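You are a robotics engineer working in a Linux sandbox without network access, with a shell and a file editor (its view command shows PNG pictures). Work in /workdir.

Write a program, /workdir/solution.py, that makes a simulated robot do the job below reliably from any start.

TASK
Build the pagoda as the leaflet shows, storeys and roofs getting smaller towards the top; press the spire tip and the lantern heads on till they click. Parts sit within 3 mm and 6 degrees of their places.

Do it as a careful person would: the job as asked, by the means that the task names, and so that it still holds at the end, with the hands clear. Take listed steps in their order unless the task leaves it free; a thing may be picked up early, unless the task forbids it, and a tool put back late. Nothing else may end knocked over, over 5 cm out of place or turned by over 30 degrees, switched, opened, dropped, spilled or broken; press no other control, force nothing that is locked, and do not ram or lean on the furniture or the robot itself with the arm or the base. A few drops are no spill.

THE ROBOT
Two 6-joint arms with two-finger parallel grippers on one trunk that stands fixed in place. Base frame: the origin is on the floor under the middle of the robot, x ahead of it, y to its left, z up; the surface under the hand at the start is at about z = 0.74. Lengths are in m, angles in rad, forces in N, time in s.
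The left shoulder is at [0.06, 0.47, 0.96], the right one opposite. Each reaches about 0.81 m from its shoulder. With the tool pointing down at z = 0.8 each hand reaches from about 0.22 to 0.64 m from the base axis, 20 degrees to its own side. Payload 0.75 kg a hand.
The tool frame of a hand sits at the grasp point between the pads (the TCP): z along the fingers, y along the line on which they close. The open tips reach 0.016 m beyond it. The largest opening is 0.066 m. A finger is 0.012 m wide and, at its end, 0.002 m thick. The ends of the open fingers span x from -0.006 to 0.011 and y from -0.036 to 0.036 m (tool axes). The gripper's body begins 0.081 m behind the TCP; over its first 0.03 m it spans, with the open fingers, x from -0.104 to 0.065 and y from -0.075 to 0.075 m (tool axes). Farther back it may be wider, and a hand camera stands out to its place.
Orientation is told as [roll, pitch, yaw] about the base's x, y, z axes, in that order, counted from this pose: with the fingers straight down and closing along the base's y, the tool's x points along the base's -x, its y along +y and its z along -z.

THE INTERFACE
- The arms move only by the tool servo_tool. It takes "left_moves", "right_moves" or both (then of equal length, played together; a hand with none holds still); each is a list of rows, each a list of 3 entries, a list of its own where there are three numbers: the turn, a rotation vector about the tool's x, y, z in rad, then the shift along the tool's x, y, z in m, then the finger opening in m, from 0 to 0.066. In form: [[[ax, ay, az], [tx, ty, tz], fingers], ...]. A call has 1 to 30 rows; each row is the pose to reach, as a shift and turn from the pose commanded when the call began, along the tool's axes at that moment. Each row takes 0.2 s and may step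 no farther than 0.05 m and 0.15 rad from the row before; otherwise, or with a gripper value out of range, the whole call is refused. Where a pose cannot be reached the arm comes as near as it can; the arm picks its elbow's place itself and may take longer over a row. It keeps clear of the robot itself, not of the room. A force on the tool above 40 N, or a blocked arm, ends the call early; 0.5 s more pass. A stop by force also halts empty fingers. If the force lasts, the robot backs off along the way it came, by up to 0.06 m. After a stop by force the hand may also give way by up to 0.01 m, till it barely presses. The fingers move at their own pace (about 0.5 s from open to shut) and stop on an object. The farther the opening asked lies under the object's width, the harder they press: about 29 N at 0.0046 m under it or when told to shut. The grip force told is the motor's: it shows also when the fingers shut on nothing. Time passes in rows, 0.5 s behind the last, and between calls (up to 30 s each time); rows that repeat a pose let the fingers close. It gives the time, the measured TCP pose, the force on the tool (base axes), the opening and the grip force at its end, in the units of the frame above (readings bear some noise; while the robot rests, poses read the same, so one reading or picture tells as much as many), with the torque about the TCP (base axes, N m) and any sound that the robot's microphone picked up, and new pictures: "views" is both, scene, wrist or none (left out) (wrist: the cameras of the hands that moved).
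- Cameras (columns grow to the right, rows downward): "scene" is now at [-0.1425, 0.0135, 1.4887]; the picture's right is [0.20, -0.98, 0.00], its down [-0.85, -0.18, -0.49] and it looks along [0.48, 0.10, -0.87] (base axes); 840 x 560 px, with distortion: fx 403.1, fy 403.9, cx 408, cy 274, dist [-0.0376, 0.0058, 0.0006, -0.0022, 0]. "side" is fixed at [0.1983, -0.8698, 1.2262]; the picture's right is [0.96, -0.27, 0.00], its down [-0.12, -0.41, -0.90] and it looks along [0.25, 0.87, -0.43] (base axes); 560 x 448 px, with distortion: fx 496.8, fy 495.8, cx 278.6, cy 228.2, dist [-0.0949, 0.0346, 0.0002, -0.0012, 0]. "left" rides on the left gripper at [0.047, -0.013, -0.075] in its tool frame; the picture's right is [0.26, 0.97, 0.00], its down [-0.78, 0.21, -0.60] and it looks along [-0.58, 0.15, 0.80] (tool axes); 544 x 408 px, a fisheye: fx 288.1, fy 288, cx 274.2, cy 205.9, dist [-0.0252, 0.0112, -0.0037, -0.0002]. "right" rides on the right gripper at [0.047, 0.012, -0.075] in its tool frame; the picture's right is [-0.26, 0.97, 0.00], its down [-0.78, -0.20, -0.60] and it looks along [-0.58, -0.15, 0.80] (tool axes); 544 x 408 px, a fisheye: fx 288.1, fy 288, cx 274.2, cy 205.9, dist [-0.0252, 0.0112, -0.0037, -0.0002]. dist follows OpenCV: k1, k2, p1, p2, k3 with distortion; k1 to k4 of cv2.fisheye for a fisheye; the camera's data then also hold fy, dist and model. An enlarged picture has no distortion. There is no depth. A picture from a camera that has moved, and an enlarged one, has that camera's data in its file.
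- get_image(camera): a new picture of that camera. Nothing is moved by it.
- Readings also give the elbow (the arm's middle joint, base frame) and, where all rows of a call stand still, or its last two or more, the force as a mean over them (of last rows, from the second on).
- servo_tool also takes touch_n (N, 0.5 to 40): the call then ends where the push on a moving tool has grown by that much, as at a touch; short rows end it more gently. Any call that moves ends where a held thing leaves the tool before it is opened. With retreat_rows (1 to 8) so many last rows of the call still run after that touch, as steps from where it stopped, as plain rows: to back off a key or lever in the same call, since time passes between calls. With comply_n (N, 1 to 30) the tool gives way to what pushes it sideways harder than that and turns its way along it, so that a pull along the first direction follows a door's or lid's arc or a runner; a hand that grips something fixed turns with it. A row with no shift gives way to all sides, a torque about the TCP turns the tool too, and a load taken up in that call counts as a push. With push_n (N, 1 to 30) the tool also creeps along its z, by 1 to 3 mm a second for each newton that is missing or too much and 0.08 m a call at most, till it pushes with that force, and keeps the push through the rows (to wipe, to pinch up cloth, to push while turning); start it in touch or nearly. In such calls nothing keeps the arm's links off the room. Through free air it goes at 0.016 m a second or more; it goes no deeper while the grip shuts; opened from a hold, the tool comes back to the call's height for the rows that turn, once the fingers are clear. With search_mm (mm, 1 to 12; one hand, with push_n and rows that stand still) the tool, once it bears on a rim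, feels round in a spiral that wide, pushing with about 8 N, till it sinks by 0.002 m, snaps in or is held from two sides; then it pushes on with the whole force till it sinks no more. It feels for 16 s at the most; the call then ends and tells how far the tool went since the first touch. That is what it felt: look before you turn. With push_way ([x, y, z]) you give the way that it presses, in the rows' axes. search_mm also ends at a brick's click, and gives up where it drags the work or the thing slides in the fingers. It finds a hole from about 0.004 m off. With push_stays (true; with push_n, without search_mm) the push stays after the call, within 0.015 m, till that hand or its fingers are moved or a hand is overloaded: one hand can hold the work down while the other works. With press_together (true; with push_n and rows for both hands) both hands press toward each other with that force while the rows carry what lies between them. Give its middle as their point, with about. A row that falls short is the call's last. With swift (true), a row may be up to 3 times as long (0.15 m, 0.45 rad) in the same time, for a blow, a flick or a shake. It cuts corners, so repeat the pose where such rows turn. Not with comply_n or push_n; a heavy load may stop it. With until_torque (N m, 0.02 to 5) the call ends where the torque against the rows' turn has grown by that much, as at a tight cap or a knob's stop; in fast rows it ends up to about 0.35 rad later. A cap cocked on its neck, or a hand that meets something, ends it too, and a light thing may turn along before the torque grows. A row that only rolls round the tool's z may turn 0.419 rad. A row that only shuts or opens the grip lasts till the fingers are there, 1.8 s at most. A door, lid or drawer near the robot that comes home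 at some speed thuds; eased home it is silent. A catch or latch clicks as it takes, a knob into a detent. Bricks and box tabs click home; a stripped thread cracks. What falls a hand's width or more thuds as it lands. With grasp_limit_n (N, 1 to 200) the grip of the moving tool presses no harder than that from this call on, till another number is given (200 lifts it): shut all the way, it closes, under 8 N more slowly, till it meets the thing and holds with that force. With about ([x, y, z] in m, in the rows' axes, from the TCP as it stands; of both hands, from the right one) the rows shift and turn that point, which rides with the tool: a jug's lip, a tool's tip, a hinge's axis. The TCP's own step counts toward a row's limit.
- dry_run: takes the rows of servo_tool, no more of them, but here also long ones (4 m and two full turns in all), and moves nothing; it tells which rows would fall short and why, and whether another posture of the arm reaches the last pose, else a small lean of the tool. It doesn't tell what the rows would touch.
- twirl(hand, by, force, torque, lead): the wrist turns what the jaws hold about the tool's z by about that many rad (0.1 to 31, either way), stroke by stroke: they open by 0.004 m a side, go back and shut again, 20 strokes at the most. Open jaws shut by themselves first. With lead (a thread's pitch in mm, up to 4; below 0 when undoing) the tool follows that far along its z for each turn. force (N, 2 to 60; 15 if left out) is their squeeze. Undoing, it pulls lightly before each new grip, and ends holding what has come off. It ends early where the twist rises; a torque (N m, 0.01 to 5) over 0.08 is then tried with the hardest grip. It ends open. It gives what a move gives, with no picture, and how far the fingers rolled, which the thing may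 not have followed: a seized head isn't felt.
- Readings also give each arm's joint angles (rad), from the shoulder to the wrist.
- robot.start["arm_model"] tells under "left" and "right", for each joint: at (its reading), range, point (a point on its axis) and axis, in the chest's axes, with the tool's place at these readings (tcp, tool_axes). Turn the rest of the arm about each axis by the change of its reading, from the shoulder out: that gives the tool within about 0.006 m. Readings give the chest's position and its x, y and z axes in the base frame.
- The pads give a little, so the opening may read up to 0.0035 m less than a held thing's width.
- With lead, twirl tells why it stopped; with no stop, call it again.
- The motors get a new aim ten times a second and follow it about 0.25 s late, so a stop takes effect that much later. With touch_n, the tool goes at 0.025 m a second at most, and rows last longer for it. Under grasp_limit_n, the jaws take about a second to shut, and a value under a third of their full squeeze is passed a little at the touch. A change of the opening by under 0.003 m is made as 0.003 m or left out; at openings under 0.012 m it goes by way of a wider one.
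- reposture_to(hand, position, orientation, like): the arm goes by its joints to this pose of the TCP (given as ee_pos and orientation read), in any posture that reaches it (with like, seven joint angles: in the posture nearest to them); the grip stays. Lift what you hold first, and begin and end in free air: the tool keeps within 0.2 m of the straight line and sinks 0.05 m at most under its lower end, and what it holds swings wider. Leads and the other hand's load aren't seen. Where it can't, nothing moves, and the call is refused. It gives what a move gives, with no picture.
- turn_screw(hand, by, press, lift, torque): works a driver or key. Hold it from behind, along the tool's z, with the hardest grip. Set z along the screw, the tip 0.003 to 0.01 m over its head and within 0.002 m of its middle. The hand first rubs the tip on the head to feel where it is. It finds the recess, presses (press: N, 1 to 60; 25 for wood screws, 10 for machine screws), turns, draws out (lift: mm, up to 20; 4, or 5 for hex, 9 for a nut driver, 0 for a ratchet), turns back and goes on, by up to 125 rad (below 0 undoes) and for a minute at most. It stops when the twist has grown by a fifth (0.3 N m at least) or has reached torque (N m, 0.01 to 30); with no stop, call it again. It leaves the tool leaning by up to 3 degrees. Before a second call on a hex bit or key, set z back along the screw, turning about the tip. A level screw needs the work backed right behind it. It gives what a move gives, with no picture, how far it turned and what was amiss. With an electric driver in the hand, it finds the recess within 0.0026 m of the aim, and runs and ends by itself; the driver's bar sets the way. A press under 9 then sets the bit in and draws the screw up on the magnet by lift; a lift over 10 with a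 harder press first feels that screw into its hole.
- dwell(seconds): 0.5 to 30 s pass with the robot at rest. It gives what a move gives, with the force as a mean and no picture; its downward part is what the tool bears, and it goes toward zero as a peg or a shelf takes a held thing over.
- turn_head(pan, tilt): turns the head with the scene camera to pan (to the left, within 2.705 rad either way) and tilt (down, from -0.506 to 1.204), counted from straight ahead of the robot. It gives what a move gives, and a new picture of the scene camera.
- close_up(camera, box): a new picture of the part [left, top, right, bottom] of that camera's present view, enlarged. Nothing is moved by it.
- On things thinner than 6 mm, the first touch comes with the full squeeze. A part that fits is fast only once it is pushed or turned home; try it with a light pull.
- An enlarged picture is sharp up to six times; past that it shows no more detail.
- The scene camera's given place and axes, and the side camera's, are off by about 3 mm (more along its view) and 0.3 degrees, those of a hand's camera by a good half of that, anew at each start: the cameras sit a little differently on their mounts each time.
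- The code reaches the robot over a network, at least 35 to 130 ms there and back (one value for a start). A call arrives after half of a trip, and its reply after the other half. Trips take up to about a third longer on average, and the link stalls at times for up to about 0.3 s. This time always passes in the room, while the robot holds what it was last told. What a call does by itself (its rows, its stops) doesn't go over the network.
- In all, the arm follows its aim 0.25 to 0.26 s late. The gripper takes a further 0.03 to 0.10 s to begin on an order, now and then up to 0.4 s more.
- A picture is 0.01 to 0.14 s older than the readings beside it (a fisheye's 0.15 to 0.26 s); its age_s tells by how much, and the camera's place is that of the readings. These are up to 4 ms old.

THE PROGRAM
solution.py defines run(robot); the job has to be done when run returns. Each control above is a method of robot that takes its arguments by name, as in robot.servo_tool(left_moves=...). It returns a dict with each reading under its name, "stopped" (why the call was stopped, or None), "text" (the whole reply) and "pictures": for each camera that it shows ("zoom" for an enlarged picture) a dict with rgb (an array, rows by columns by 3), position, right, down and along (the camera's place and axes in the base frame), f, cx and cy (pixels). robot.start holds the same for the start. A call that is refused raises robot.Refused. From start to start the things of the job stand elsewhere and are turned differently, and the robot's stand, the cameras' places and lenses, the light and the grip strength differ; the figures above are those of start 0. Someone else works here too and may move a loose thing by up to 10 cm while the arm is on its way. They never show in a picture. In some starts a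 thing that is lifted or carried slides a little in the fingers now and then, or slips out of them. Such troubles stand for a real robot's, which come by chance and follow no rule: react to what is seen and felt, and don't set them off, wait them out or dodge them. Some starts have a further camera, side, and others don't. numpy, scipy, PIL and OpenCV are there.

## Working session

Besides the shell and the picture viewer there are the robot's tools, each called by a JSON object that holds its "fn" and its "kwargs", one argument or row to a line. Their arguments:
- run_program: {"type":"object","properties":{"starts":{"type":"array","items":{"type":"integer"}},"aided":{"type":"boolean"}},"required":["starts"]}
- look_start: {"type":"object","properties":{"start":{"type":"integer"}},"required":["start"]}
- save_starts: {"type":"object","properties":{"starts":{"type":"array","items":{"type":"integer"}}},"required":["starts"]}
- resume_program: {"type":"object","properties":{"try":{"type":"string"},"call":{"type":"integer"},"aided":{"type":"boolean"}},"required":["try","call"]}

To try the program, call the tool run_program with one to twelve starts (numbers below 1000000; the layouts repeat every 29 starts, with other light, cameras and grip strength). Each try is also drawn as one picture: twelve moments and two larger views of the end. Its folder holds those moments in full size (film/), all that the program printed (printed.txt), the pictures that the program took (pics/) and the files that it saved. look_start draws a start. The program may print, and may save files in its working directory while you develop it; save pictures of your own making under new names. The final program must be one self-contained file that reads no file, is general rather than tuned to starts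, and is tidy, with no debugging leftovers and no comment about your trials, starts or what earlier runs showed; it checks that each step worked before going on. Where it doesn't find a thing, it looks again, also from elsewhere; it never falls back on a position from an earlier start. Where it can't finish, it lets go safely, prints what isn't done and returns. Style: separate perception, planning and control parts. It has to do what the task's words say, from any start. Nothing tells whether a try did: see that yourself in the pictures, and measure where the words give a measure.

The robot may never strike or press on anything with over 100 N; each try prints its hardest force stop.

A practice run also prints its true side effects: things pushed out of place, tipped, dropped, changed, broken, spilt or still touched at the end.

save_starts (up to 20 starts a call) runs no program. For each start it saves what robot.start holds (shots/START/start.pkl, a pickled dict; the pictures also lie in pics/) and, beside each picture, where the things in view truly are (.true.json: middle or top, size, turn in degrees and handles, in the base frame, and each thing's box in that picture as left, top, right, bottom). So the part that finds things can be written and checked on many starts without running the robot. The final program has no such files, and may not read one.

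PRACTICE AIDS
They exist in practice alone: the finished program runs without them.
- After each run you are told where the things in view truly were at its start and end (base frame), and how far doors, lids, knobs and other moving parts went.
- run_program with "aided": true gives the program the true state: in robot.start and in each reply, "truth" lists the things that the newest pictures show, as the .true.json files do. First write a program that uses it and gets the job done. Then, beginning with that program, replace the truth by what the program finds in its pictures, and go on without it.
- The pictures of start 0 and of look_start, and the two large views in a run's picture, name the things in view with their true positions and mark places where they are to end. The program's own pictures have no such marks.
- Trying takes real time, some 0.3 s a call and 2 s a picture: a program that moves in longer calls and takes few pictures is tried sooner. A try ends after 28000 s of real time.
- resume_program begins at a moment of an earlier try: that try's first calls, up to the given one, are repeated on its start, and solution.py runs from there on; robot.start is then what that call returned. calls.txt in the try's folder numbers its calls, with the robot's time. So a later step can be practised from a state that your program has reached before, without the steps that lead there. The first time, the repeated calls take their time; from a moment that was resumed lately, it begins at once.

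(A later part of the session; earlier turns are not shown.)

```bash
cd /workdir; ls -la; ls runs src dev; wc -l src/*; cat mk.sh
```

```text
total 128
drwxr-xr-x  8 agent agent  4096 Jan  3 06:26 .
drwxr-xr-x 22 root  root   4096 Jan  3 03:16 ..
drwxr-xr-x  2 agent agent  4096 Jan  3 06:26 dev
-rwxr-xr-x  1 agent agent   315 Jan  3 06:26 mk.sh
drwxr-xr-x  2 agent agent  4096 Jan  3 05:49 pics
drwxr-xr-x 22 agent agent  4096 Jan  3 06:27 runs
drwxr-xr-x 31 agent agent  4096 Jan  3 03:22 shots
-rw-r--r--  1 agent agent 88861 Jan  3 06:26 solution.py
drwxr-xr-x  2 agent agent  4096 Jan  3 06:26 src
drwxr-xr-x  3 agent agent  4096 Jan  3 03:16 start0
dev:
a1.pkl
a1.py
a10.py
a11.py
a2.py
a3.py
a4.py
a4_0.pkl
a4_1.pkl
a5.py
a6.pkl
a6.py
a7.py
a8.py
a9.pkl
a9.py
common.py
debug.py
e1.py
e2.py
e3.py
e4.py
e5.py
e6.py
fit.py
lib0.py
m10.py
m11.py
m12.py
m7.py
m8.py
m9.py
o1.txt
shapes.py
t1.py
t2.py
t3.py
t4.py
t5.py
t6.py
t7.py
vis.py
w1.pkl
w12.pkl
w14.pkl
w24.pkl
w26.pkl
w28.pkl
w3.pkl
w5.pkl
w8.pkl
w9.pkl

runs:
003_start1
004_start0
005_start15
006_start10
006_start2
007_start15
008_start17
008_start2
009_start2
010_start1
010_start12
010_start14
010_start24
010_start26
010_start28
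010_start3
010_start5
010_start8
010_start9
011_start24

src:
s0_geometry.py
s1_models.py
s2_perception.py
s3_world.py
s4_planning.py
s5_control.py
s6_job.py
  118 src/s0_geometry.py
  279 src/s1_models.py
  279 src/s2_perception.py
  321 src/s3_world.py
  300 src/s4_planning.py
  189 src/s5_control.py
  181 src/s6_job.py
 1667 total
#!/bin/bash
# mk.sh final | mk.sh [settings]
cd /workdir; cat src/s[0-9]_*.py > solution.py
if [ "$1" != final ]; then cat dev/debug.py >> solution.py; echo "RESUME=None; STOP_AT=None; MAX_RECOVER=6" >> solution.py; echo "$1" >> solution.py; fi
python -c "import ast;ast.parse(open('/workdir/solution.py').read())"
```

```bash
cd /workdir; cat src/s0_geometry.py src/s1_models.py
```

```text
"""Builds the model pagoda with two arms, guided by the head camera and the hand cameras.

The file has six parts: geometry, models of the kit and the robot, perception, planning, control, the job.
Lengths are in metres, except in the models, which are drawn in millimetres.
"""
import contextlib
import itertools
from dataclasses import dataclass, field

import cv2
import numpy as np
from scipy.spatial import ConvexHull
from scipy.spatial.transform import Rotation

# ======================================================================================================
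# Geometry
# ======================================================================================================

MM = 1e-3
DEG = np.pi / 180
UP = np.array([0.0, 0.0, 1.0])
SIDES = ("left", "right")
SHOULDER = {"left": np.array([0.06, 0.47, 0.96]), "right": np.array([0.06, -0.47, 0.96])}
UPPER_ARM, FOREARM, HAND, CRANK = 0.30594, 0.3, 0.1997, 0.1974
JOINT_LOW = np.array([-3.05, -1.815, 0.035, -3.05, -1.83, -3.05])
JOINT_HIGH = np.array([3.05, 1.222, 3.107, 3.05, 2.2, 3.05])
TOOL_DOWN = np.diag([-1.0, 1.0, -1.0, 1.0])
norm = np.linalg.norm


def shift(x=0.0, y=0.0, z=0.0):
    pose = np.eye(4)
    pose[:3, 3] = x, y, z
    return pose


def spin(axis, angle):
    """Rotation about axis 0, 1 or 2; an array of angles gives an array of poses."""
    pose = np.zeros(np.shape(angle) + (4, 4)) + np.eye(4)
    i, j = (axis + 1) % 3, (axis + 2) % 3
    pose[..., i, i] = pose[..., j, j] = np.cos(angle)
    pose[..., j, i], pose[..., i, j] = np.sin(angle), -np.sin(angle)
    return pose


def invert(pose):
    return np.linalg.inv(pose)


def apply(pose, points):
    return points @ np.swapaxes(pose[..., :3, :3], -1, -2) + pose[..., None, :3, 3]


def spot(pose, point):
    return pose[..., :3, :3] @ point + pose[..., :3, 3]


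def twist(step):
    """The pose for a shift and a rotation vector."""
    pose = shift(*step[:3])
    pose[:3, :3] = cv2.Rodrigues(np.array(step[3:], float))[0]
    return pose


def untwist(pose):
    return np.r_[pose[:3, 3], Rotation.from_matrix(pose[:3, :3]).as_rotvec()]


def adjoint(pose):
    """Carries small steps from the axes of a pose to the axes it is given in."""
    carry = np.zeros((6, 6))
    carry[:3, :3] = carry[3:, 3:] = pose[:3, :3]
    carry[:3, 3:] = np.cross(pose[:3, 3], pose[:3, :3], axisb=0, axisc=0)
    return carry


def spread(x, y, z, roll, pitch, yaw):
    """Covariance of a pose from standard deviations in millimetres and degrees."""
    return np.diag(np.r_[np.array([x, y, z]) * MM, np.array([roll, pitch, yaw]) * DEG] ** 2)


def links(side, q):
    """The frames behind the six joints, and the tool's."""
    waist = shift(*SHOULDER[side]) @ spin(2, q[..., 0])
    upper = waist @ spin(1, q[..., 1] + CRANK)
    elbow = upper @ shift(z=UPPER_ARM) @ spin(1, q[..., 2] - CRANK)
    roll = elbow @ spin(2, q[..., 3])
    pitch = roll @ shift(z=FOREARM) @ spin(1, q[..., 4])
    wrist = pitch @ spin(2, q[..., 5])
    return waist, upper, elbow, roll, pitch, wrist, wrist @ shift(z=HAND)


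def forward(side, q):
    return links(side, q)[-1]


def inverse(side, tool):
    """Joint angles for tool poses, with elbow up and wrist bent forwards; the arm stretches if it must."""
    wrist = tool[..., :3, 3] - HAND * tool[..., :3, 2] - SHOULDER[side]
    cosine = ((wrist ** 2).sum(-1) - UPPER_ARM ** 2 - FOREARM ** 2) / (2 * UPPER_ARM * FOREARM)
    bend = np.arccos(np.clip(cosine, -1, 1))
    waist = np.arctan2(wrist[..., 1], wrist[..., 0])
    lean = (np.arctan2(norm(wrist[..., :2], axis=-1), wrist[..., 2])
            - np.arctan2(FOREARM * np.sin(bend), UPPER_ARM + FOREARM * np.cos(bend)))
    rest = spin(1, -lean - bend) @ spin(2, -waist) @ tool
    return np.stack([waist, lean - CRANK, bend + CRANK, np.arctan2(rest[..., 1, 2], rest[..., 0, 2]),
                     np.arccos(np.clip(rest[..., 2, 2], -1, 1)),
                     np.arctan2(rest[..., 2, 1], -rest[..., 2, 0])], -1)


def arm_jacobian(side, q, point=None):
    """Motion of a point on the tool (the TCP if none is given) per joint, in the base's axes."""
    *frames, tool = links(side, q)
    axes = np.array([frame[:3, k] for frame, k in zip(frames, (2, 1, 1, 2, 1, 2))])
    levers = (tool[:3, 3] if point is None else point) - np.array([frame[:3, 3] for frame in frames])
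    return np.hstack([np.cross(axes, levers), axes]).T


# ======================================================================================================
# Models of the kit and the robot (drawn in millimetres)
# ======================================================================================================

def rectangle(width, depth, z, y=0.0, x=0.0):
    return np.array([[x + a * width / 2, y + b * depth / 2, z] for a, b in ((-1, -1), (1, -1), (1, 1), (-1, 1))])


class Shape:
    """A rigid thing: samples of its edges, cones that give outlines, and convex solids that fill it."""

    def __init__(self):
        self.points, self.tangents, self.corners = np.zeros((3, 0, 3))
        self.cones, self.solids, self.pieces = [], [], []

    def _add(self, points, tangents):
        self.points = np.vstack([self.points, points * MM])
        self.tangents = np.vstack([self.tangents, np.broadcast_to(tangents, points.shape)])

    def line(self, a, b, count=None):
        a, b = np.array(a, float), np.array(b, float)
        count = count or int(np.clip(1.3 * np.sqrt(norm(b - a)), 2, 24))
        share = 0.05 + 0.9 * (np.arange(count)[:, None] + 0.5) / count
        self._add(a + share * (b - a), (b - a) / norm(b - a))

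    def loop(self, corners):
        for a, b in zip(corners, np.roll(corners, -1, 0)):
            self.line(a, b)

    def circle(self, radius, z, x=0.0, y=0.0):
        angle = np.linspace(0, 2 * np.pi, int(10 + 2 * radius), endpoint=False)
        cos, sin = np.cos(angle), np.sin(angle)
        self._add(np.c_[x + radius * cos, y + radius * sin, z + 0 * cos], np.c_[-sin, cos, 0 * cos])
        return self

    def solid(self, *corners):
        corners = np.vstack(corners) * MM
        self.solids.append(np.unique(ConvexHull(corners).equations.round(7), axis=0))
        self.pieces.append(corners)
        self.corners = np.vstack(self.pieces)
        return self

    def block(self, low, high):
        self.loop(low)
        self.loop(high)
        for a, b in zip(low, high):
            self.line(a, b)
        return self.solid(low, high)

    def lathe(self, *profile, rims=None, x=0.0, y=0.0):
        """A turned body from (radius, height) pairs; rims lists the pairs that are sharp edges."""
        angle = np.arange(16) * np.pi / 8
        for index, (radius, z) in enumerate(profile):
            if rims is None or index in rims:
                self.circle(radius, z, x, y)
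        for low, high in zip(profile, profile[1:]):
            self.cones.append(np.r_[low, high, x, y] * MM)
            self.solid(*[np.c_[x + 0.99 * r * np.cos(angle), y + 0.99 * r * np.sin(angle), z + 0 * angle]
                         for r, z in (low, high)])
        return self

    def peg(self, z, y=0.0):
        low, neck, top = (rectangle(w, w, z + h, y) for w, h in ((23.7, 0), (23.7, 7.5), (21.3, 10)))
        self.block(low, neck).loop(top)
        return self.solid(neck, top)

    @property
    def centre(self):
        return (self.corners.min(0) + self.corners.max(0)) / 2

    @property
    def radius(self):
        return norm(self.corners - self.centre, axis=1).max()

    def outline(self, eye):
        """Edge samples and their directions, with the outlines of round faces as seen from the eye."""
        points, tangents = [self.points], [self.tangents]
        for r0, z0, r1, z1, x, y in self.cones:
            cosine = (r0 + (r1 - r0) / (z1 - z0) * (eye[2] - z0)) / (norm(eye[:2] - [x, y]) + 1e-9)
            count = int(2 + (z1 - z0) / 0.004)
            share = (np.arange(count)[:, None] + 0.5) / count
            for sign in (-1, 1) if abs(cosine) < 1 else ():
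                angle = np.arctan2(eye[1] - y, eye[0] - x) + sign * np.arccos(cosine)
                a, b = (np.array([x + r * np.cos(angle), y + r * np.sin(angle), z]) for r, z in ((r0, z0), (r1, z1)))
                points.append(a + share * (b - a))
                tangents.append(np.tile((b - a) / norm(b - a), (count, 1)))
        return np.vstack(points), np.vstack(tangents)

    def hides(self, eye, points, grow=-0.1 * MM):
        """Which points lie behind this shape, seen from the eye."""
        hidden = np.zeros(len(points), bool)
        for planes in self.solids:
            near = planes[:, :3] @ eye + planes[:, 3] - grow
            far = points @ planes[:, :3].T + planes[:, 3] - grow
            crossing = near / (near - far + 1e-12)
            enter = np.where(near > 0, np.where(far > 0, 2, crossing), 0).max(1)
            leave = np.where((near <= 0) & (far > 0), crossing, 1).min(1)
            hidden |= enter < leave
        return hidden

    def distance(self, points):
        """A lower bound on the distance of points from this shape; below zero inside it."""
        return np.min([(points @ planes[:, :3].T + planes[:, 3]).max(-1) for planes in self.solids], 0)


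def base_shape():
    shape = Shape().block(rectangle(166, 176, 4), rectangle(166, 176, 14))
    shape.solid(rectangle(170, 180, 0), rectangle(170, 180, 4)).loop(rectangle(170, 180, 4))
    shape.block(rectangle(84, 84, 14, 25), rectangle(84, 84, 30, 25)).peg(30, 25)
    shape.loop(rectangle(32.8, 24.8, 14, -30.5))
    for x in (-62, 62):
        shape.circle(6.2, 14, x, -68)
    return shape


def stairs_shape():
    shape = Shape()
    shape.loop(rectangle(32, 24, 0))
    for sign in (-1, 1):
        top = np.array([[16, -12, 21], [16, 12, 31], [12, 12, 31], [12, -12, 21]]) * [sign, 1, 1]
        shape.solid(top, top * [1, 1, 0]).loop(top)
        for corner in top[:2]:
            shape.line(corner, corner * [1, 1, 0])
    for step in range(4):
        y, z = 6 * step - 12, 14 + 4 * step
        shape.line([-12, y, z], [12, y, z])
        shape.line([-12, y + 6, z], [12, y + 6, z])
        shape.solid(*[rectangle(24, 12 - y, height, (12 + y) / 2) for height in (0, z)])
    return shape


def storey_shape(width):
    shape = Shape().block(rectangle(width, width, 0), rectangle(width, width, 24))
    for z in (0, 24):
        shape.loop(rectangle(24.7, 24.7, z))
    for quarter in spin(2, np.arange(4) * np.pi / 2):
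        for a, b in ((0.19, 0.43), (-0.19, -0.43)):
            window = [[x * width, -width / 2, z] for x, z in ((a, 3.3), (b, 3.3), (b, 19.3), (a, 19.3))]
            for corner, following in zip(window, np.roll(window, -1, 0)):
                shape.line(spot(quarter, corner), spot(quarter, following), 3)
    return shape


def roof_shape(width, top):
    shape, along = Shape(), np.linspace(-1, 1, 11)
    eave = np.c_[along * width / 2, np.full(11, -width / 2), 12 + 4.2 * abs(along) ** 3]
    for edge in apply(spin(2, np.arange(4) * np.pi / 2), eave):
        for a, b in zip(edge, edge[1:]):
            shape.line(a, b, 2)
    shape.solid(rectangle(width - 1, width - 1, 11.5), rectangle(23, 23, 21.5))
    shape.solid(rectangle(23.7, 23.7, 0), rectangle(23.7, 23.7, 11.5))
    if top:
        shape.lathe((11.9, 22), (11.9, 38)).circle(4.3, 38)
        return shape
    return shape.peg(22)


def tray_shape(length, width, holders=()):
    shape = Shape().solid(rectangle(length, width, 0), rectangle(length, width, 6))
    for inset, z in ((0, 0), (0, 9.6), (7, 9.6), (7, 6)):
        shape.loop(rectangle(length - inset, width - inset, z))
    for sign in (-1, 1):
        shape.solid(*[rectangle(length, 3.5, z, y=sign * (width - 3.5) / 2) for z in (6, 9.6)])
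        shape.solid(*[rectangle(3.5, width, z, x=sign * (length - 3.5) / 2) for z in (6, 9.6)])
    for x, y, radius, bore, top in holders:
        shape.lathe((radius, 6), (radius, top), x=x, y=y).circle(bore, top, x, y)
    return shape


def leaflet_shape():
    shape = Shape()
    face = np.array([[x, y, z] for x, z, side in ((-74, 3, 1), (74, 260, -1)) for y in (-210 * side, 210 * side)])
    shape.loop(face)
    return shape.solid(face, face * [1, 1, 0])


def finger_point(sign, opening, x, z, outward=0.0):
    return [x, sign * (opening / MM / 2 - 0.16 + 0.096 * (16 - z) + outward), z]


def hand_shape(opening):
    """The gripper in the tool's axes. Only the fingers have edges: they calibrate the hand camera."""
    shape = Shape()
    for sign in (-1, 1):
        toe, heel, back, front, toe_out, heel_out, back_out, front_out, eye, eye_back, eye_front = (
            finger_point(sign, opening, *where) for where in (
                (9.1, 15.5), (-0.8, 15.5), (-24, -50), (20, -40), (9.1, 15.5, 1.6), (-0.8, 15.5, 1.6),
                (-24, -50, 22), (20, -40, 20.7), (2.55, -3.6), (-15.8, -55), (13.1, -42)))
        for a, b in ((toe, heel), (heel, back), (toe, front), (toe_out, front_out), (eye, eye_back),
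                     (eye, eye_front)):
            shape.line(a, b)
        shape.solid(toe, heel, back, front, toe_out, heel_out, back_out, front_out)
        shape.solid(*[finger_point(sign, opening, x, z, outward) for outward in (0, 22) for x, z in (
            (20, -41), (29, -50), (30, -58), (22, -82), (-18, -82), (-26, -55))])
    shape.solid(rectangle(60, 150, -82), rectangle(70, 150, -115))
    shape.solid(rectangle(50, 46, -83, x=-80), rectangle(90, 46, -150, x=-60))
    return shape.solid(rectangle(60, 50, -115), rectangle(60, 50, -220))


def hand_probes(opening):
    """Balls (x, y, z, radius) that cover the gripper, with a safety margin that grows away from the tips."""
    balls = []
    for sign, z in itertools.product((-1, 1), (15.5, 11, 6, 0, -8, -18, -30, -42, -55, -70)):
        rise = 15.5 - max(z, -50)
        for x in np.linspace(-0.8 - 0.355 * rise, 9.1 + 0.2 * rise + 7 * (z < -45), 3):
            balls += [finger_point(sign, opening, x, z, outward) + [0.05 * rise]
                      for outward in (0, min(1.6 + 0.35 * rise, 22))]
    balls += [[x, y, -98, 22] for x in (-17, 17) for y in (-60, -30, 0, 30, 60)]
    balls += [[53, y, -83, 19] for y in (-10, 10)] + [[-80, 0, -108, 36], [-55, 0, -128, 32]]
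    balls += [[0, 0, z, 42] for z in (-135, -170, -205)]
    return np.array(balls) * MM


def grips(heights, depth, quarter=0):
    """Tool poses on a part: all leans about the closing line, camera to either side, at several heights."""
    return np.array([spin(2, quarter * np.pi / 2) @ shift(z=height * MM) @ spin(1, lean * DEG) @ TOOL_DOWN
                     @ shift(-3.6 * MM, 0, (depth - 15.5) * MM)
                     for height in heights for lean in range(-165, 181, 15)])


def resting(shape, *attitudes):
    """Poses in which the shape lies on the plane z = 0, with its centre over the origin."""
    return [shift(*-spot(pose, shape.centre)[:2], -apply(pose, shape.corners)[:, 2].min()) @ pose
            for pose in attitudes]


@dataclass(eq=False)
class Kind:
    """A type of thing. Its first `usual` rests are those it is normally found in."""
    shape: Shape
    colours: tuple
    folds: int = 1
    width: float = 0.0
    grips: np.ndarray = None
    attitudes: tuple = (np.eye(4),)
    usual: int = 1
    wobble: float = 0.2
    rests: list = field(init=False)
    turns: np.ndarray = field(init=False)

    def __post_init__(self):
        self.rests = resting(self.shape, *self.attitudes)
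        self.turns = spin(2, np.arange(self.folds) * 2 * np.pi / self.folds)

    def looseness(self, rest, slide):
        """Covariance of a thing at rest whose place along the floor is known to so many millimetres."""
        carry = adjoint(invert(rest))
        return carry @ spread(slide, slide, 0.2 + 0.7 * self.wobble, self.wobble, self.wobble, 5) @ carry.T


ROUND = 24
UPRIGHT, LYING, UPSIDE_DOWN = spin(1, np.array([0, 90, 180]) * DEG)
KINDS = {
    "base": Kind(base_shape(), ("grass", "stone")),
    "leaflet": Kind(leaflet_shape(), ("paper",)),
    "roof tray": Kind(tray_shape(340, 270), ("tray",), 2),
    "parts tray": Kind(tray_shape(320, 260, ((-115, -35, 12, 6.8, 15), (-115, 20, 12, 6.8, 15),
                                             (30, -90, 10, 4.9, 20))), ("tray",)),
    "stairs": Kind(stairs_shape(), ("stone",), 1, 0.032,
                   np.vstack([grips((19, 21), 3.5, 1), grips((19, 21), 3.5, 3)])),
    "post": Kind(Shape().lathe((6, 0), (6, 30)).lathe((3.5, 30), (3.5, 37.2), (2.5, 39), rims=(0, 2)),
                 ("stone",), ROUND, 0.012, np.vstack([grips((24,), 5), grips((23,), 2.5)]), (UPRIGHT, LYING)),
    "head": Kind(Shape().lathe((10.45, 0), (10.45, 12.2), rims=(0,)).circle(10.7, 5.1).circle(10.7, 9.6)
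                 .lathe((12.4, 12.2), (2.95, 19), (1.95, 23)), ("stone", "gold"), ROUND, 0.0248,
                 grips((8, 10, 12), 5), (UPRIGHT, spin(1, 81 * DEG), spin(1, 133 * DEG))),
    "spire": Kind(Shape().lathe((2.8, 0), (3.95, 1.8), (3.95, 60.2), (2.8, 62), rims=(0, 3)), ("gold",), ROUND,
                  0.0079, np.vstack([grips((28, 50), 6), grips((36,), 2.5)]), (UPRIGHT, LYING), wobble=1.5),
    "ring": Kind(Shape().lathe((11.3, 0), (11.3, 12)).circle(4.33, 0).circle(4.33, 12).circle(11.3, 5).circle(11.3, 7),
                 ("gold",), ROUND, 0.0226, grips((6.3, 8, 9.5), 3.5), (UPRIGHT, LYING)),
    "tip": Kind(Shape().lathe((8.65, 0), (8.65, 13), (3.3, 20), (0.5, 26.5), rims=(0, 1)).circle(4, 0),
                ("gold",), ROUND, 0.0173, grips((7.5,), 4), (LYING, UPRIGHT), 2),
}
for level in range(5):
    KINDS[f"storey {level + 1}"] = Kind(storey_shape(56 - 5 * level), ("red",), 4, (56 - 5 * level) * MM,
                                        grips((13,), 6), (UPRIGHT, LYING, UPSIDE_DOWN))
    KINDS[f"roof {level + 1}"] = Kind(roof_shape(112 - 10 * level, level == 4), ("slate",), 4, 0.0237,
                                      grips((31.5,), 6) if level == 4 else grips((27.5, 29, 30.5), 3.5), wobble=2.5)
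```

```bash
cd /workdir; cat src/s2_perception.py
```

```text
# ======================================================================================================
# Perception
# ======================================================================================================

TABLE = 0.74
# Hues as (log red/green, log green/blue) against the base's stone platform, with their tolerances.
HUES = {"stone": (0, -0.01, 0.07, 0.06), "grass": (-0.11, 0.29, 0.07, 0.09), "tray": (0.04, 0.10, 0.06, 0.05),
        "slate": (-0.04, -0.10, 0.08, 0.09), "red": (1.0, 0.55, 0.28, 0.35), "gold": (0.18, 0.8, 0.17, 0.3),
        "paper": (0, -0.05, 0.08, 0.08), "wood": (0.175, 0.172, 0.06, 0.06)}


def given_pose(picture):
    u, _, v = np.linalg.svd(np.stack([picture["right"], picture["down"], picture["along"]], 1))
    pose = shift(*picture["position"])
    pose[:3, :3] = u @ v
    return pose


def mosaic(tiles):
    """Joins enlarged pictures of one camera into one picture."""
    f = np.mean([tile["f"] for tile in tiles])
    starts = np.array([[-tile["cx"], -tile["cy"]] for tile in tiles]) * [[f / tile["f"]] for tile in tiles]
    ends = starts + [np.array(tile["rgb"].shape[1::-1]) * f / tile["f"] for tile in tiles]
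    origin, size = starts.min(0), tuple(int(n) for n in ends.max(0) - starts.min(0))
    total, weight = np.zeros(size[::-1] + (3,), np.float32), np.zeros(size[::-1], np.float32)
    for tile, start in zip(tiles, starts):
        warp = np.c_[np.eye(2) * f / tile["f"], start - origin]
        fade = np.outer(*[np.minimum(np.arange(n), np.arange(n)[::-1]) for n in tile["rgb"].shape[:2]])
        total += cv2.warpAffine((tile["rgb"] * fade[..., None]).astype(np.float32), warp, size)
        weight += cv2.warpAffine(fade.astype(np.float32), warp, size)
    return dict(tiles[0], rgb=total / (weight[..., None] + 1e-3), f=f, fy=f, cx=-origin[0], cy=-origin[1])


def lookup(image, pixels):
    pixels = pixels.astype(np.float32)
    return cv2.remap(image, pixels[..., 0], pixels[..., 1], cv2.INTER_LINEAR, borderMode=cv2.BORDER_REPLICATE)


class View:
    """A picture with its lens. All poses that meet a view are given in its camera's axes."""

    def __init__(self, camera, picture):
        self.camera, self.rgb = camera, picture["rgb"].astype(np.float32)
        self.focal = np.array([picture["f"], picture.get("fy", picture["f"])])
        self.middle = np.array([picture["cx"], picture["cy"]])
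        self.dist, self.fisheye = picture.get("dist"), picture.get("model") == "fisheye"
        self.size = np.array(self.rgb.shape[1::-1])
        self.image = cv2.GaussianBlur(np.sqrt(self.rgb + 10), (0, 0), 0.7)
        self._grain = {}

    def pixels(self, points):
        flat, depth, k = points[..., :2], np.maximum(points[..., 2:], 1e-4), self.dist
        if self.fisheye:
            off = norm(flat, axis=-1, keepdims=True) + 1e-12
            angle = np.arctan2(off, depth)
            flat = flat / off * angle * np.polyval([k[3], k[2], k[1], k[0], 1], angle ** 2)
        else:
            flat = flat / depth
            if k is not None:
                r2, skew = (flat ** 2).sum(-1, keepdims=True), np.array([k[3], k[2]])
                flat = flat * (np.polyval([k[4], k[1], k[0], 1], r2) + 2 * (flat @ skew)[..., None]) + r2 * skew
        return self.middle + self.focal * flat

    def shows(self, points, border=5):
        pixels = self.pixels(points)
        return ((pixels > border) & (pixels < self.size - border)).all(-1) & (
            points[..., 2] > 0.55 * norm(points, axis=-1))

    def grain(self, blur):
        """Edge direction as a doubled angle, scaled by how distinct the edge is, and blurred."""
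        level = int(np.clip(round(np.log2(blur + 1e-9)), 0, 4))
        if not self._grain:
            gx, gy = cv2.Sobel(self.image, -1, 1, 0) / 8, cv2.Sobel(self.image, -1, 0, 1) / 8
            xx, yy, xy = ((a * b) @ np.ones(3, np.float32) for a, b in ((gx, gx), (gy, gy), (gx, gy)))
            self._grain[0] = np.dstack([xx - yy, 2 * xy]) / (xx + yy + 0.15 ** 2)[..., None]
        if level not in self._grain:
            self._grain[level] = cv2.GaussianBlur(self._grain[0], (0, 0), 0.7 * 2 ** level)
        return self._grain[level]

    def hues(self):
        return -np.diff(np.log(cv2.GaussianBlur(self.rgb, (0, 0), 1.0) + 4), axis=2)


class Outline:
    """The visible edge samples of a shape at a pose: their pixels, normals, and motion per step of the pose."""

    def __init__(self, view, shape, pose, screens):
        eye = invert(pose)[:3, 3]
        points, tangents = shape.outline(eye)
        keep = ~shape.hides(eye, points)
        self.total = keep.sum()
        keep &= view.shows(apply(pose, points))
        for other, other_pose, grow in screens:
            there = invert(other_pose) @ pose
            keep[keep] = ~other.hides(spot(there, eye), apply(there, points[keep]), grow)
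        seen = apply(pose, points)
        keep &= norm(np.cross(seen, tangents @ pose[:3, :3].T), axis=1) > 0.15 * norm(seen, axis=1)
        self.points, seen = points[keep], seen[keep]
        self.pixels = view.pixels(seen)
        slide = np.stack([view.pixels(seen + pose[:3, k] * 1e-5) - self.pixels for k in range(3)], -1) / 1e-5
        self.motion = np.concatenate([slide, np.cross(self.points[:, None], slide)], -1)
        along = np.einsum("nij,nj->ni", slide, tangents[keep])
        self.normals = along[:, ::-1] * [-1, 1] / norm(along, axis=1, keepdims=True)
        self.scale = view.focal[0] / norm(seen, axis=1)

    def __len__(self):
        return len(self.points)

    def support(self, view, pixels, blur):
        """How well edges of the picture run through these places of the samples, from -1 to 1."""
        x, y = self.normals.T
        return (lookup(view.grain(blur), pixels) * np.c_[x * x - y * y, 2 * x * y].astype(np.float32)).sum(-1)

    def nearby_edges(self, view, reach):
        """Offsets along the normals and strengths of the four strongest edges near each sample."""
        steps = np.arange(-reach - 1.5, reach + 1.6, 0.5)
        across = self.pixels[:, None] + steps[:, None] * self.normals[:, None]
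        sideways = self.normals[:, None, ::-1] * [-1, 1]
        profile = sum(lookup(view.image, across + k * sideways) for k in (-2, -1, 0, 1, 2)) / 5
        slope = norm(profile[:, 4:] - profile[:, :-4], axis=2) / 2
        before, here, after = slope[:, :-2], slope[:, 1:-1], slope[:, 2:]
        strength = np.where((here > before) & (here >= after), here, 0)
        offset = steps[3:-3] + 0.25 * (before - after) / np.minimum(before - 2 * here + after, -1e-6)
        best = np.argsort(-strength, 1)[:, :4]
        return np.take_along_axis(offset, best, 1), np.take_along_axis(strength, best, 1)


@dataclass
class Match:
    pose: np.ndarray
    information: np.ndarray
    support: float
    visible: float
    count: int
    surprise: float


def guesses(view, shape, pose, cov, screens, keep, count=1500):
    """The most promising poses near a pose, each with its support and its accuracy in pixels."""
    outline = Outline(view, shape, pose, screens)
    if len(outline) < 10:
        return []
    draws = np.random.default_rng(0).standard_normal((count, 6)) * np.linspace(0, 1, count)[:, None] ** 0.15
    steps = 1.3 * draws @ np.linalg.cholesky(cov + 1e-14 * np.eye(6)).T
    moved = (steps @ outline.motion.reshape(-1, 6).T).reshape(count, -1, 2)
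    across = (moved * outline.normals).sum(-1)
    blur = max(1.0, 0.13 * across.std())
    scores = outline.support(view, outline.pixels + moved, blur).mean(1) - 0.002 * (draws ** 2).sum(1)
    found = []
    while len(found) < keep and scores.max() > -1:
        best = scores.argmax()
        found.append((scores[best], pose @ twist(steps[best]), blur))
        scores[((across - across[best]) ** 2).mean(1) < (2 * blur) ** 2] = -1
    return found


def refine(view, shape, pose, prior, cov, screens, blur):
    """Pulls the shape's edges onto those of the picture, from coarse to fine."""
    stiffness = np.linalg.inv(cov + 1e-14 * np.eye(6))
    for width in (2 * blur + 1, 1.2 * blur + 0.5, 0.6 * blur + 0.5, 0.2 * blur + 0.7, 0.7):
        outline = Outline(view, shape, pose, screens)
        if len(outline) < 10:
            return None
        width = np.maximum(width, 0.1 * MM * outline.scale)
        offset, strength = outline.nearby_edges(view, np.ceil(2.5 * width.max()))
        slope = np.einsum("ni,nij->nj", outline.normals, outline.motion)
        error, step = untwist(invert(prior) @ pose), np.zeros(6)
        for _ in range(4):
            miss = offset - (slope @ step)[:, None]
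            belief = strength ** 2 / (strength ** 2 + 0.06) * np.exp(-(miss / width[:, None]) ** 2 / 2)
            weight = belief / (belief.sum(1, keepdims=True) + 0.15) / (2 * width[:, None]) ** 2
            information = slope.T @ (slope * weight.sum(1, keepdims=True))
            step += np.linalg.solve(information + stiffness,
                                    slope.T @ (weight * miss).sum(1) - stiffness @ (error + step))
        pose = pose @ twist(step)
    support = outline.support(view, (outline.pixels + outline.motion @ step)[None], 1).mean()
    return Match(pose, information, support, len(outline) / outline.total, len(outline),
                 (error + step) @ stiffness @ (error + step))


def best_match(view, shape, prior, cov, screens, tries=4):
    matches = [refine(view, shape, pose, prior, cov, screens, blur)
               for _, pose, blur in guesses(view, shape, prior, cov, screens, tries)]
    return max(filter(None, matches), key=lambda match: match.support - 0.004 * match.surprise, default=None)


class Belief:
    """A Kalman filter over a tree of poses: arms, cameras and things, each given relative to its parent.

    The six states of an arm are the errors of its joint readings; all other nodes have a small step as state.
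    """

    def __init__(self):
        self.parent, self.local, self.slot = {}, {}, {}
        self.readings, self.offsets = {}, {}
        self.cov = np.zeros((0, 0))

    def put(self, name, parent, local, cov):
        """Sets a node anew, independent of all others."""
        if name not in self.slot:
            self.slot[name] = slice(len(self.cov), len(self.cov) + 6)
            self.cov = np.pad(self.cov, (0, 6))
        self.parent[name], self.local[name], slot = parent, local, self.slot[name]
        self.cov[slot], self.cov[:, slot] = 0, 0
        self.cov[slot, slot] = cov

    def read_joints(self, side, q):
        self.readings[side] = q
        self.local[f"{side} arm"] = forward(side, q + self.offsets.setdefault(side, np.zeros(6)))

    def pose(self, name):
        return np.eye(4) if name is None else self.pose(self.parent[name]) @ self.local[name]

    def _jacobian(self, name):
        if name is None:
            return np.zeros((6, len(self.cov)))
        jacobian = adjoint(invert(self.local[name])) @ self._jacobian(self.parent[name])
        jacobian[:, self.slot[name]] = np.eye(6)
        if name.endswith(" arm"):
            side = name.split()[0]
            jacobian[:, self.slot[name]] = np.kron(np.eye(2), self.local[name][:3, :3].T) @ arm_jacobian(
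                side, self.readings[side] + self.offsets[side])
        return jacobian

    def relative(self, origin, name):
        """The pose of one node in the axes of another, and how it depends on the states."""
        pose = invert(self.pose(origin)) @ self.pose(name)
        return pose, self._jacobian(name) - adjoint(invert(pose)) @ self._jacobian(origin)

    def uncertainty(self, origin, name):
        jacobian = self.relative(origin, name)[1]
        return jacobian @ self.cov @ jacobian.T

    def loosen(self, name, cov):
        self.cov[self.slot[name], self.slot[name]] += cov

    def fade(self, name, share, cov):
        """Lets a node return towards the identity, and its covariance towards cov."""
        self.local[name] = twist(share * untwist(self.local[name]))
        self.cov[self.slot[name]] *= share
        self.cov[:, self.slot[name]] *= share
        self.loosen(name, (1 - share ** 2) * cov)

    def attach(self, name, parent):
        """Hands a node over to another parent without moving it."""
        self.local[name], jacobian = self.relative(parent, name)
        self.parent[name] = parent
        self.cov[self.slot[name]] = jacobian @ self.cov
        self.cov[:, self.slot[name]] = self.cov @ jacobian.T

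    def absorb(self, jacobian, prior_cov, step, information):
        """Takes in a look at one relative pose, which moved it by step and added that information."""
        gain = self.cov @ jacobian.T @ np.linalg.inv(prior_cov)
        learnt = prior_cov - np.linalg.inv(np.linalg.inv(prior_cov) + information)
        self.cov -= gain @ learnt @ gain.T
        self.cov = (self.cov + self.cov.T) / 2
        change = gain @ step
        for name, slot in self.slot.items():
            if name.endswith(" arm"):
                side = name.split()[0]
                self.offsets[side] += change[slot]
                self.read_joints(side, self.readings[side])
            else:
                self.local[name] = self.local[name] @ twist(change[slot])

    def constrain(self, origin, name, pose, cov):
        """Takes in that a node is at this pose relative to another, within cov."""
        now, jacobian = self.relative(origin, name)
        prior_cov = jacobian @ self.cov @ jacobian.T + 1e-12 * np.eye(6)
        step = prior_cov @ np.linalg.solve(prior_cov + cov, untwist(invert(now) @ pose))
        self.absorb(jacobian, prior_cov, step, np.linalg.inv(cov))


def likeness(hues, colours, leeway):
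    """For each pixel, how much it looks like one of these materials."""
    return np.max([np.exp(-(((hues - HUES[name][:2]) / HUES[name][2:] / leeway) ** 2).sum(-1) / 2)
                   for name in colours], 0)
```

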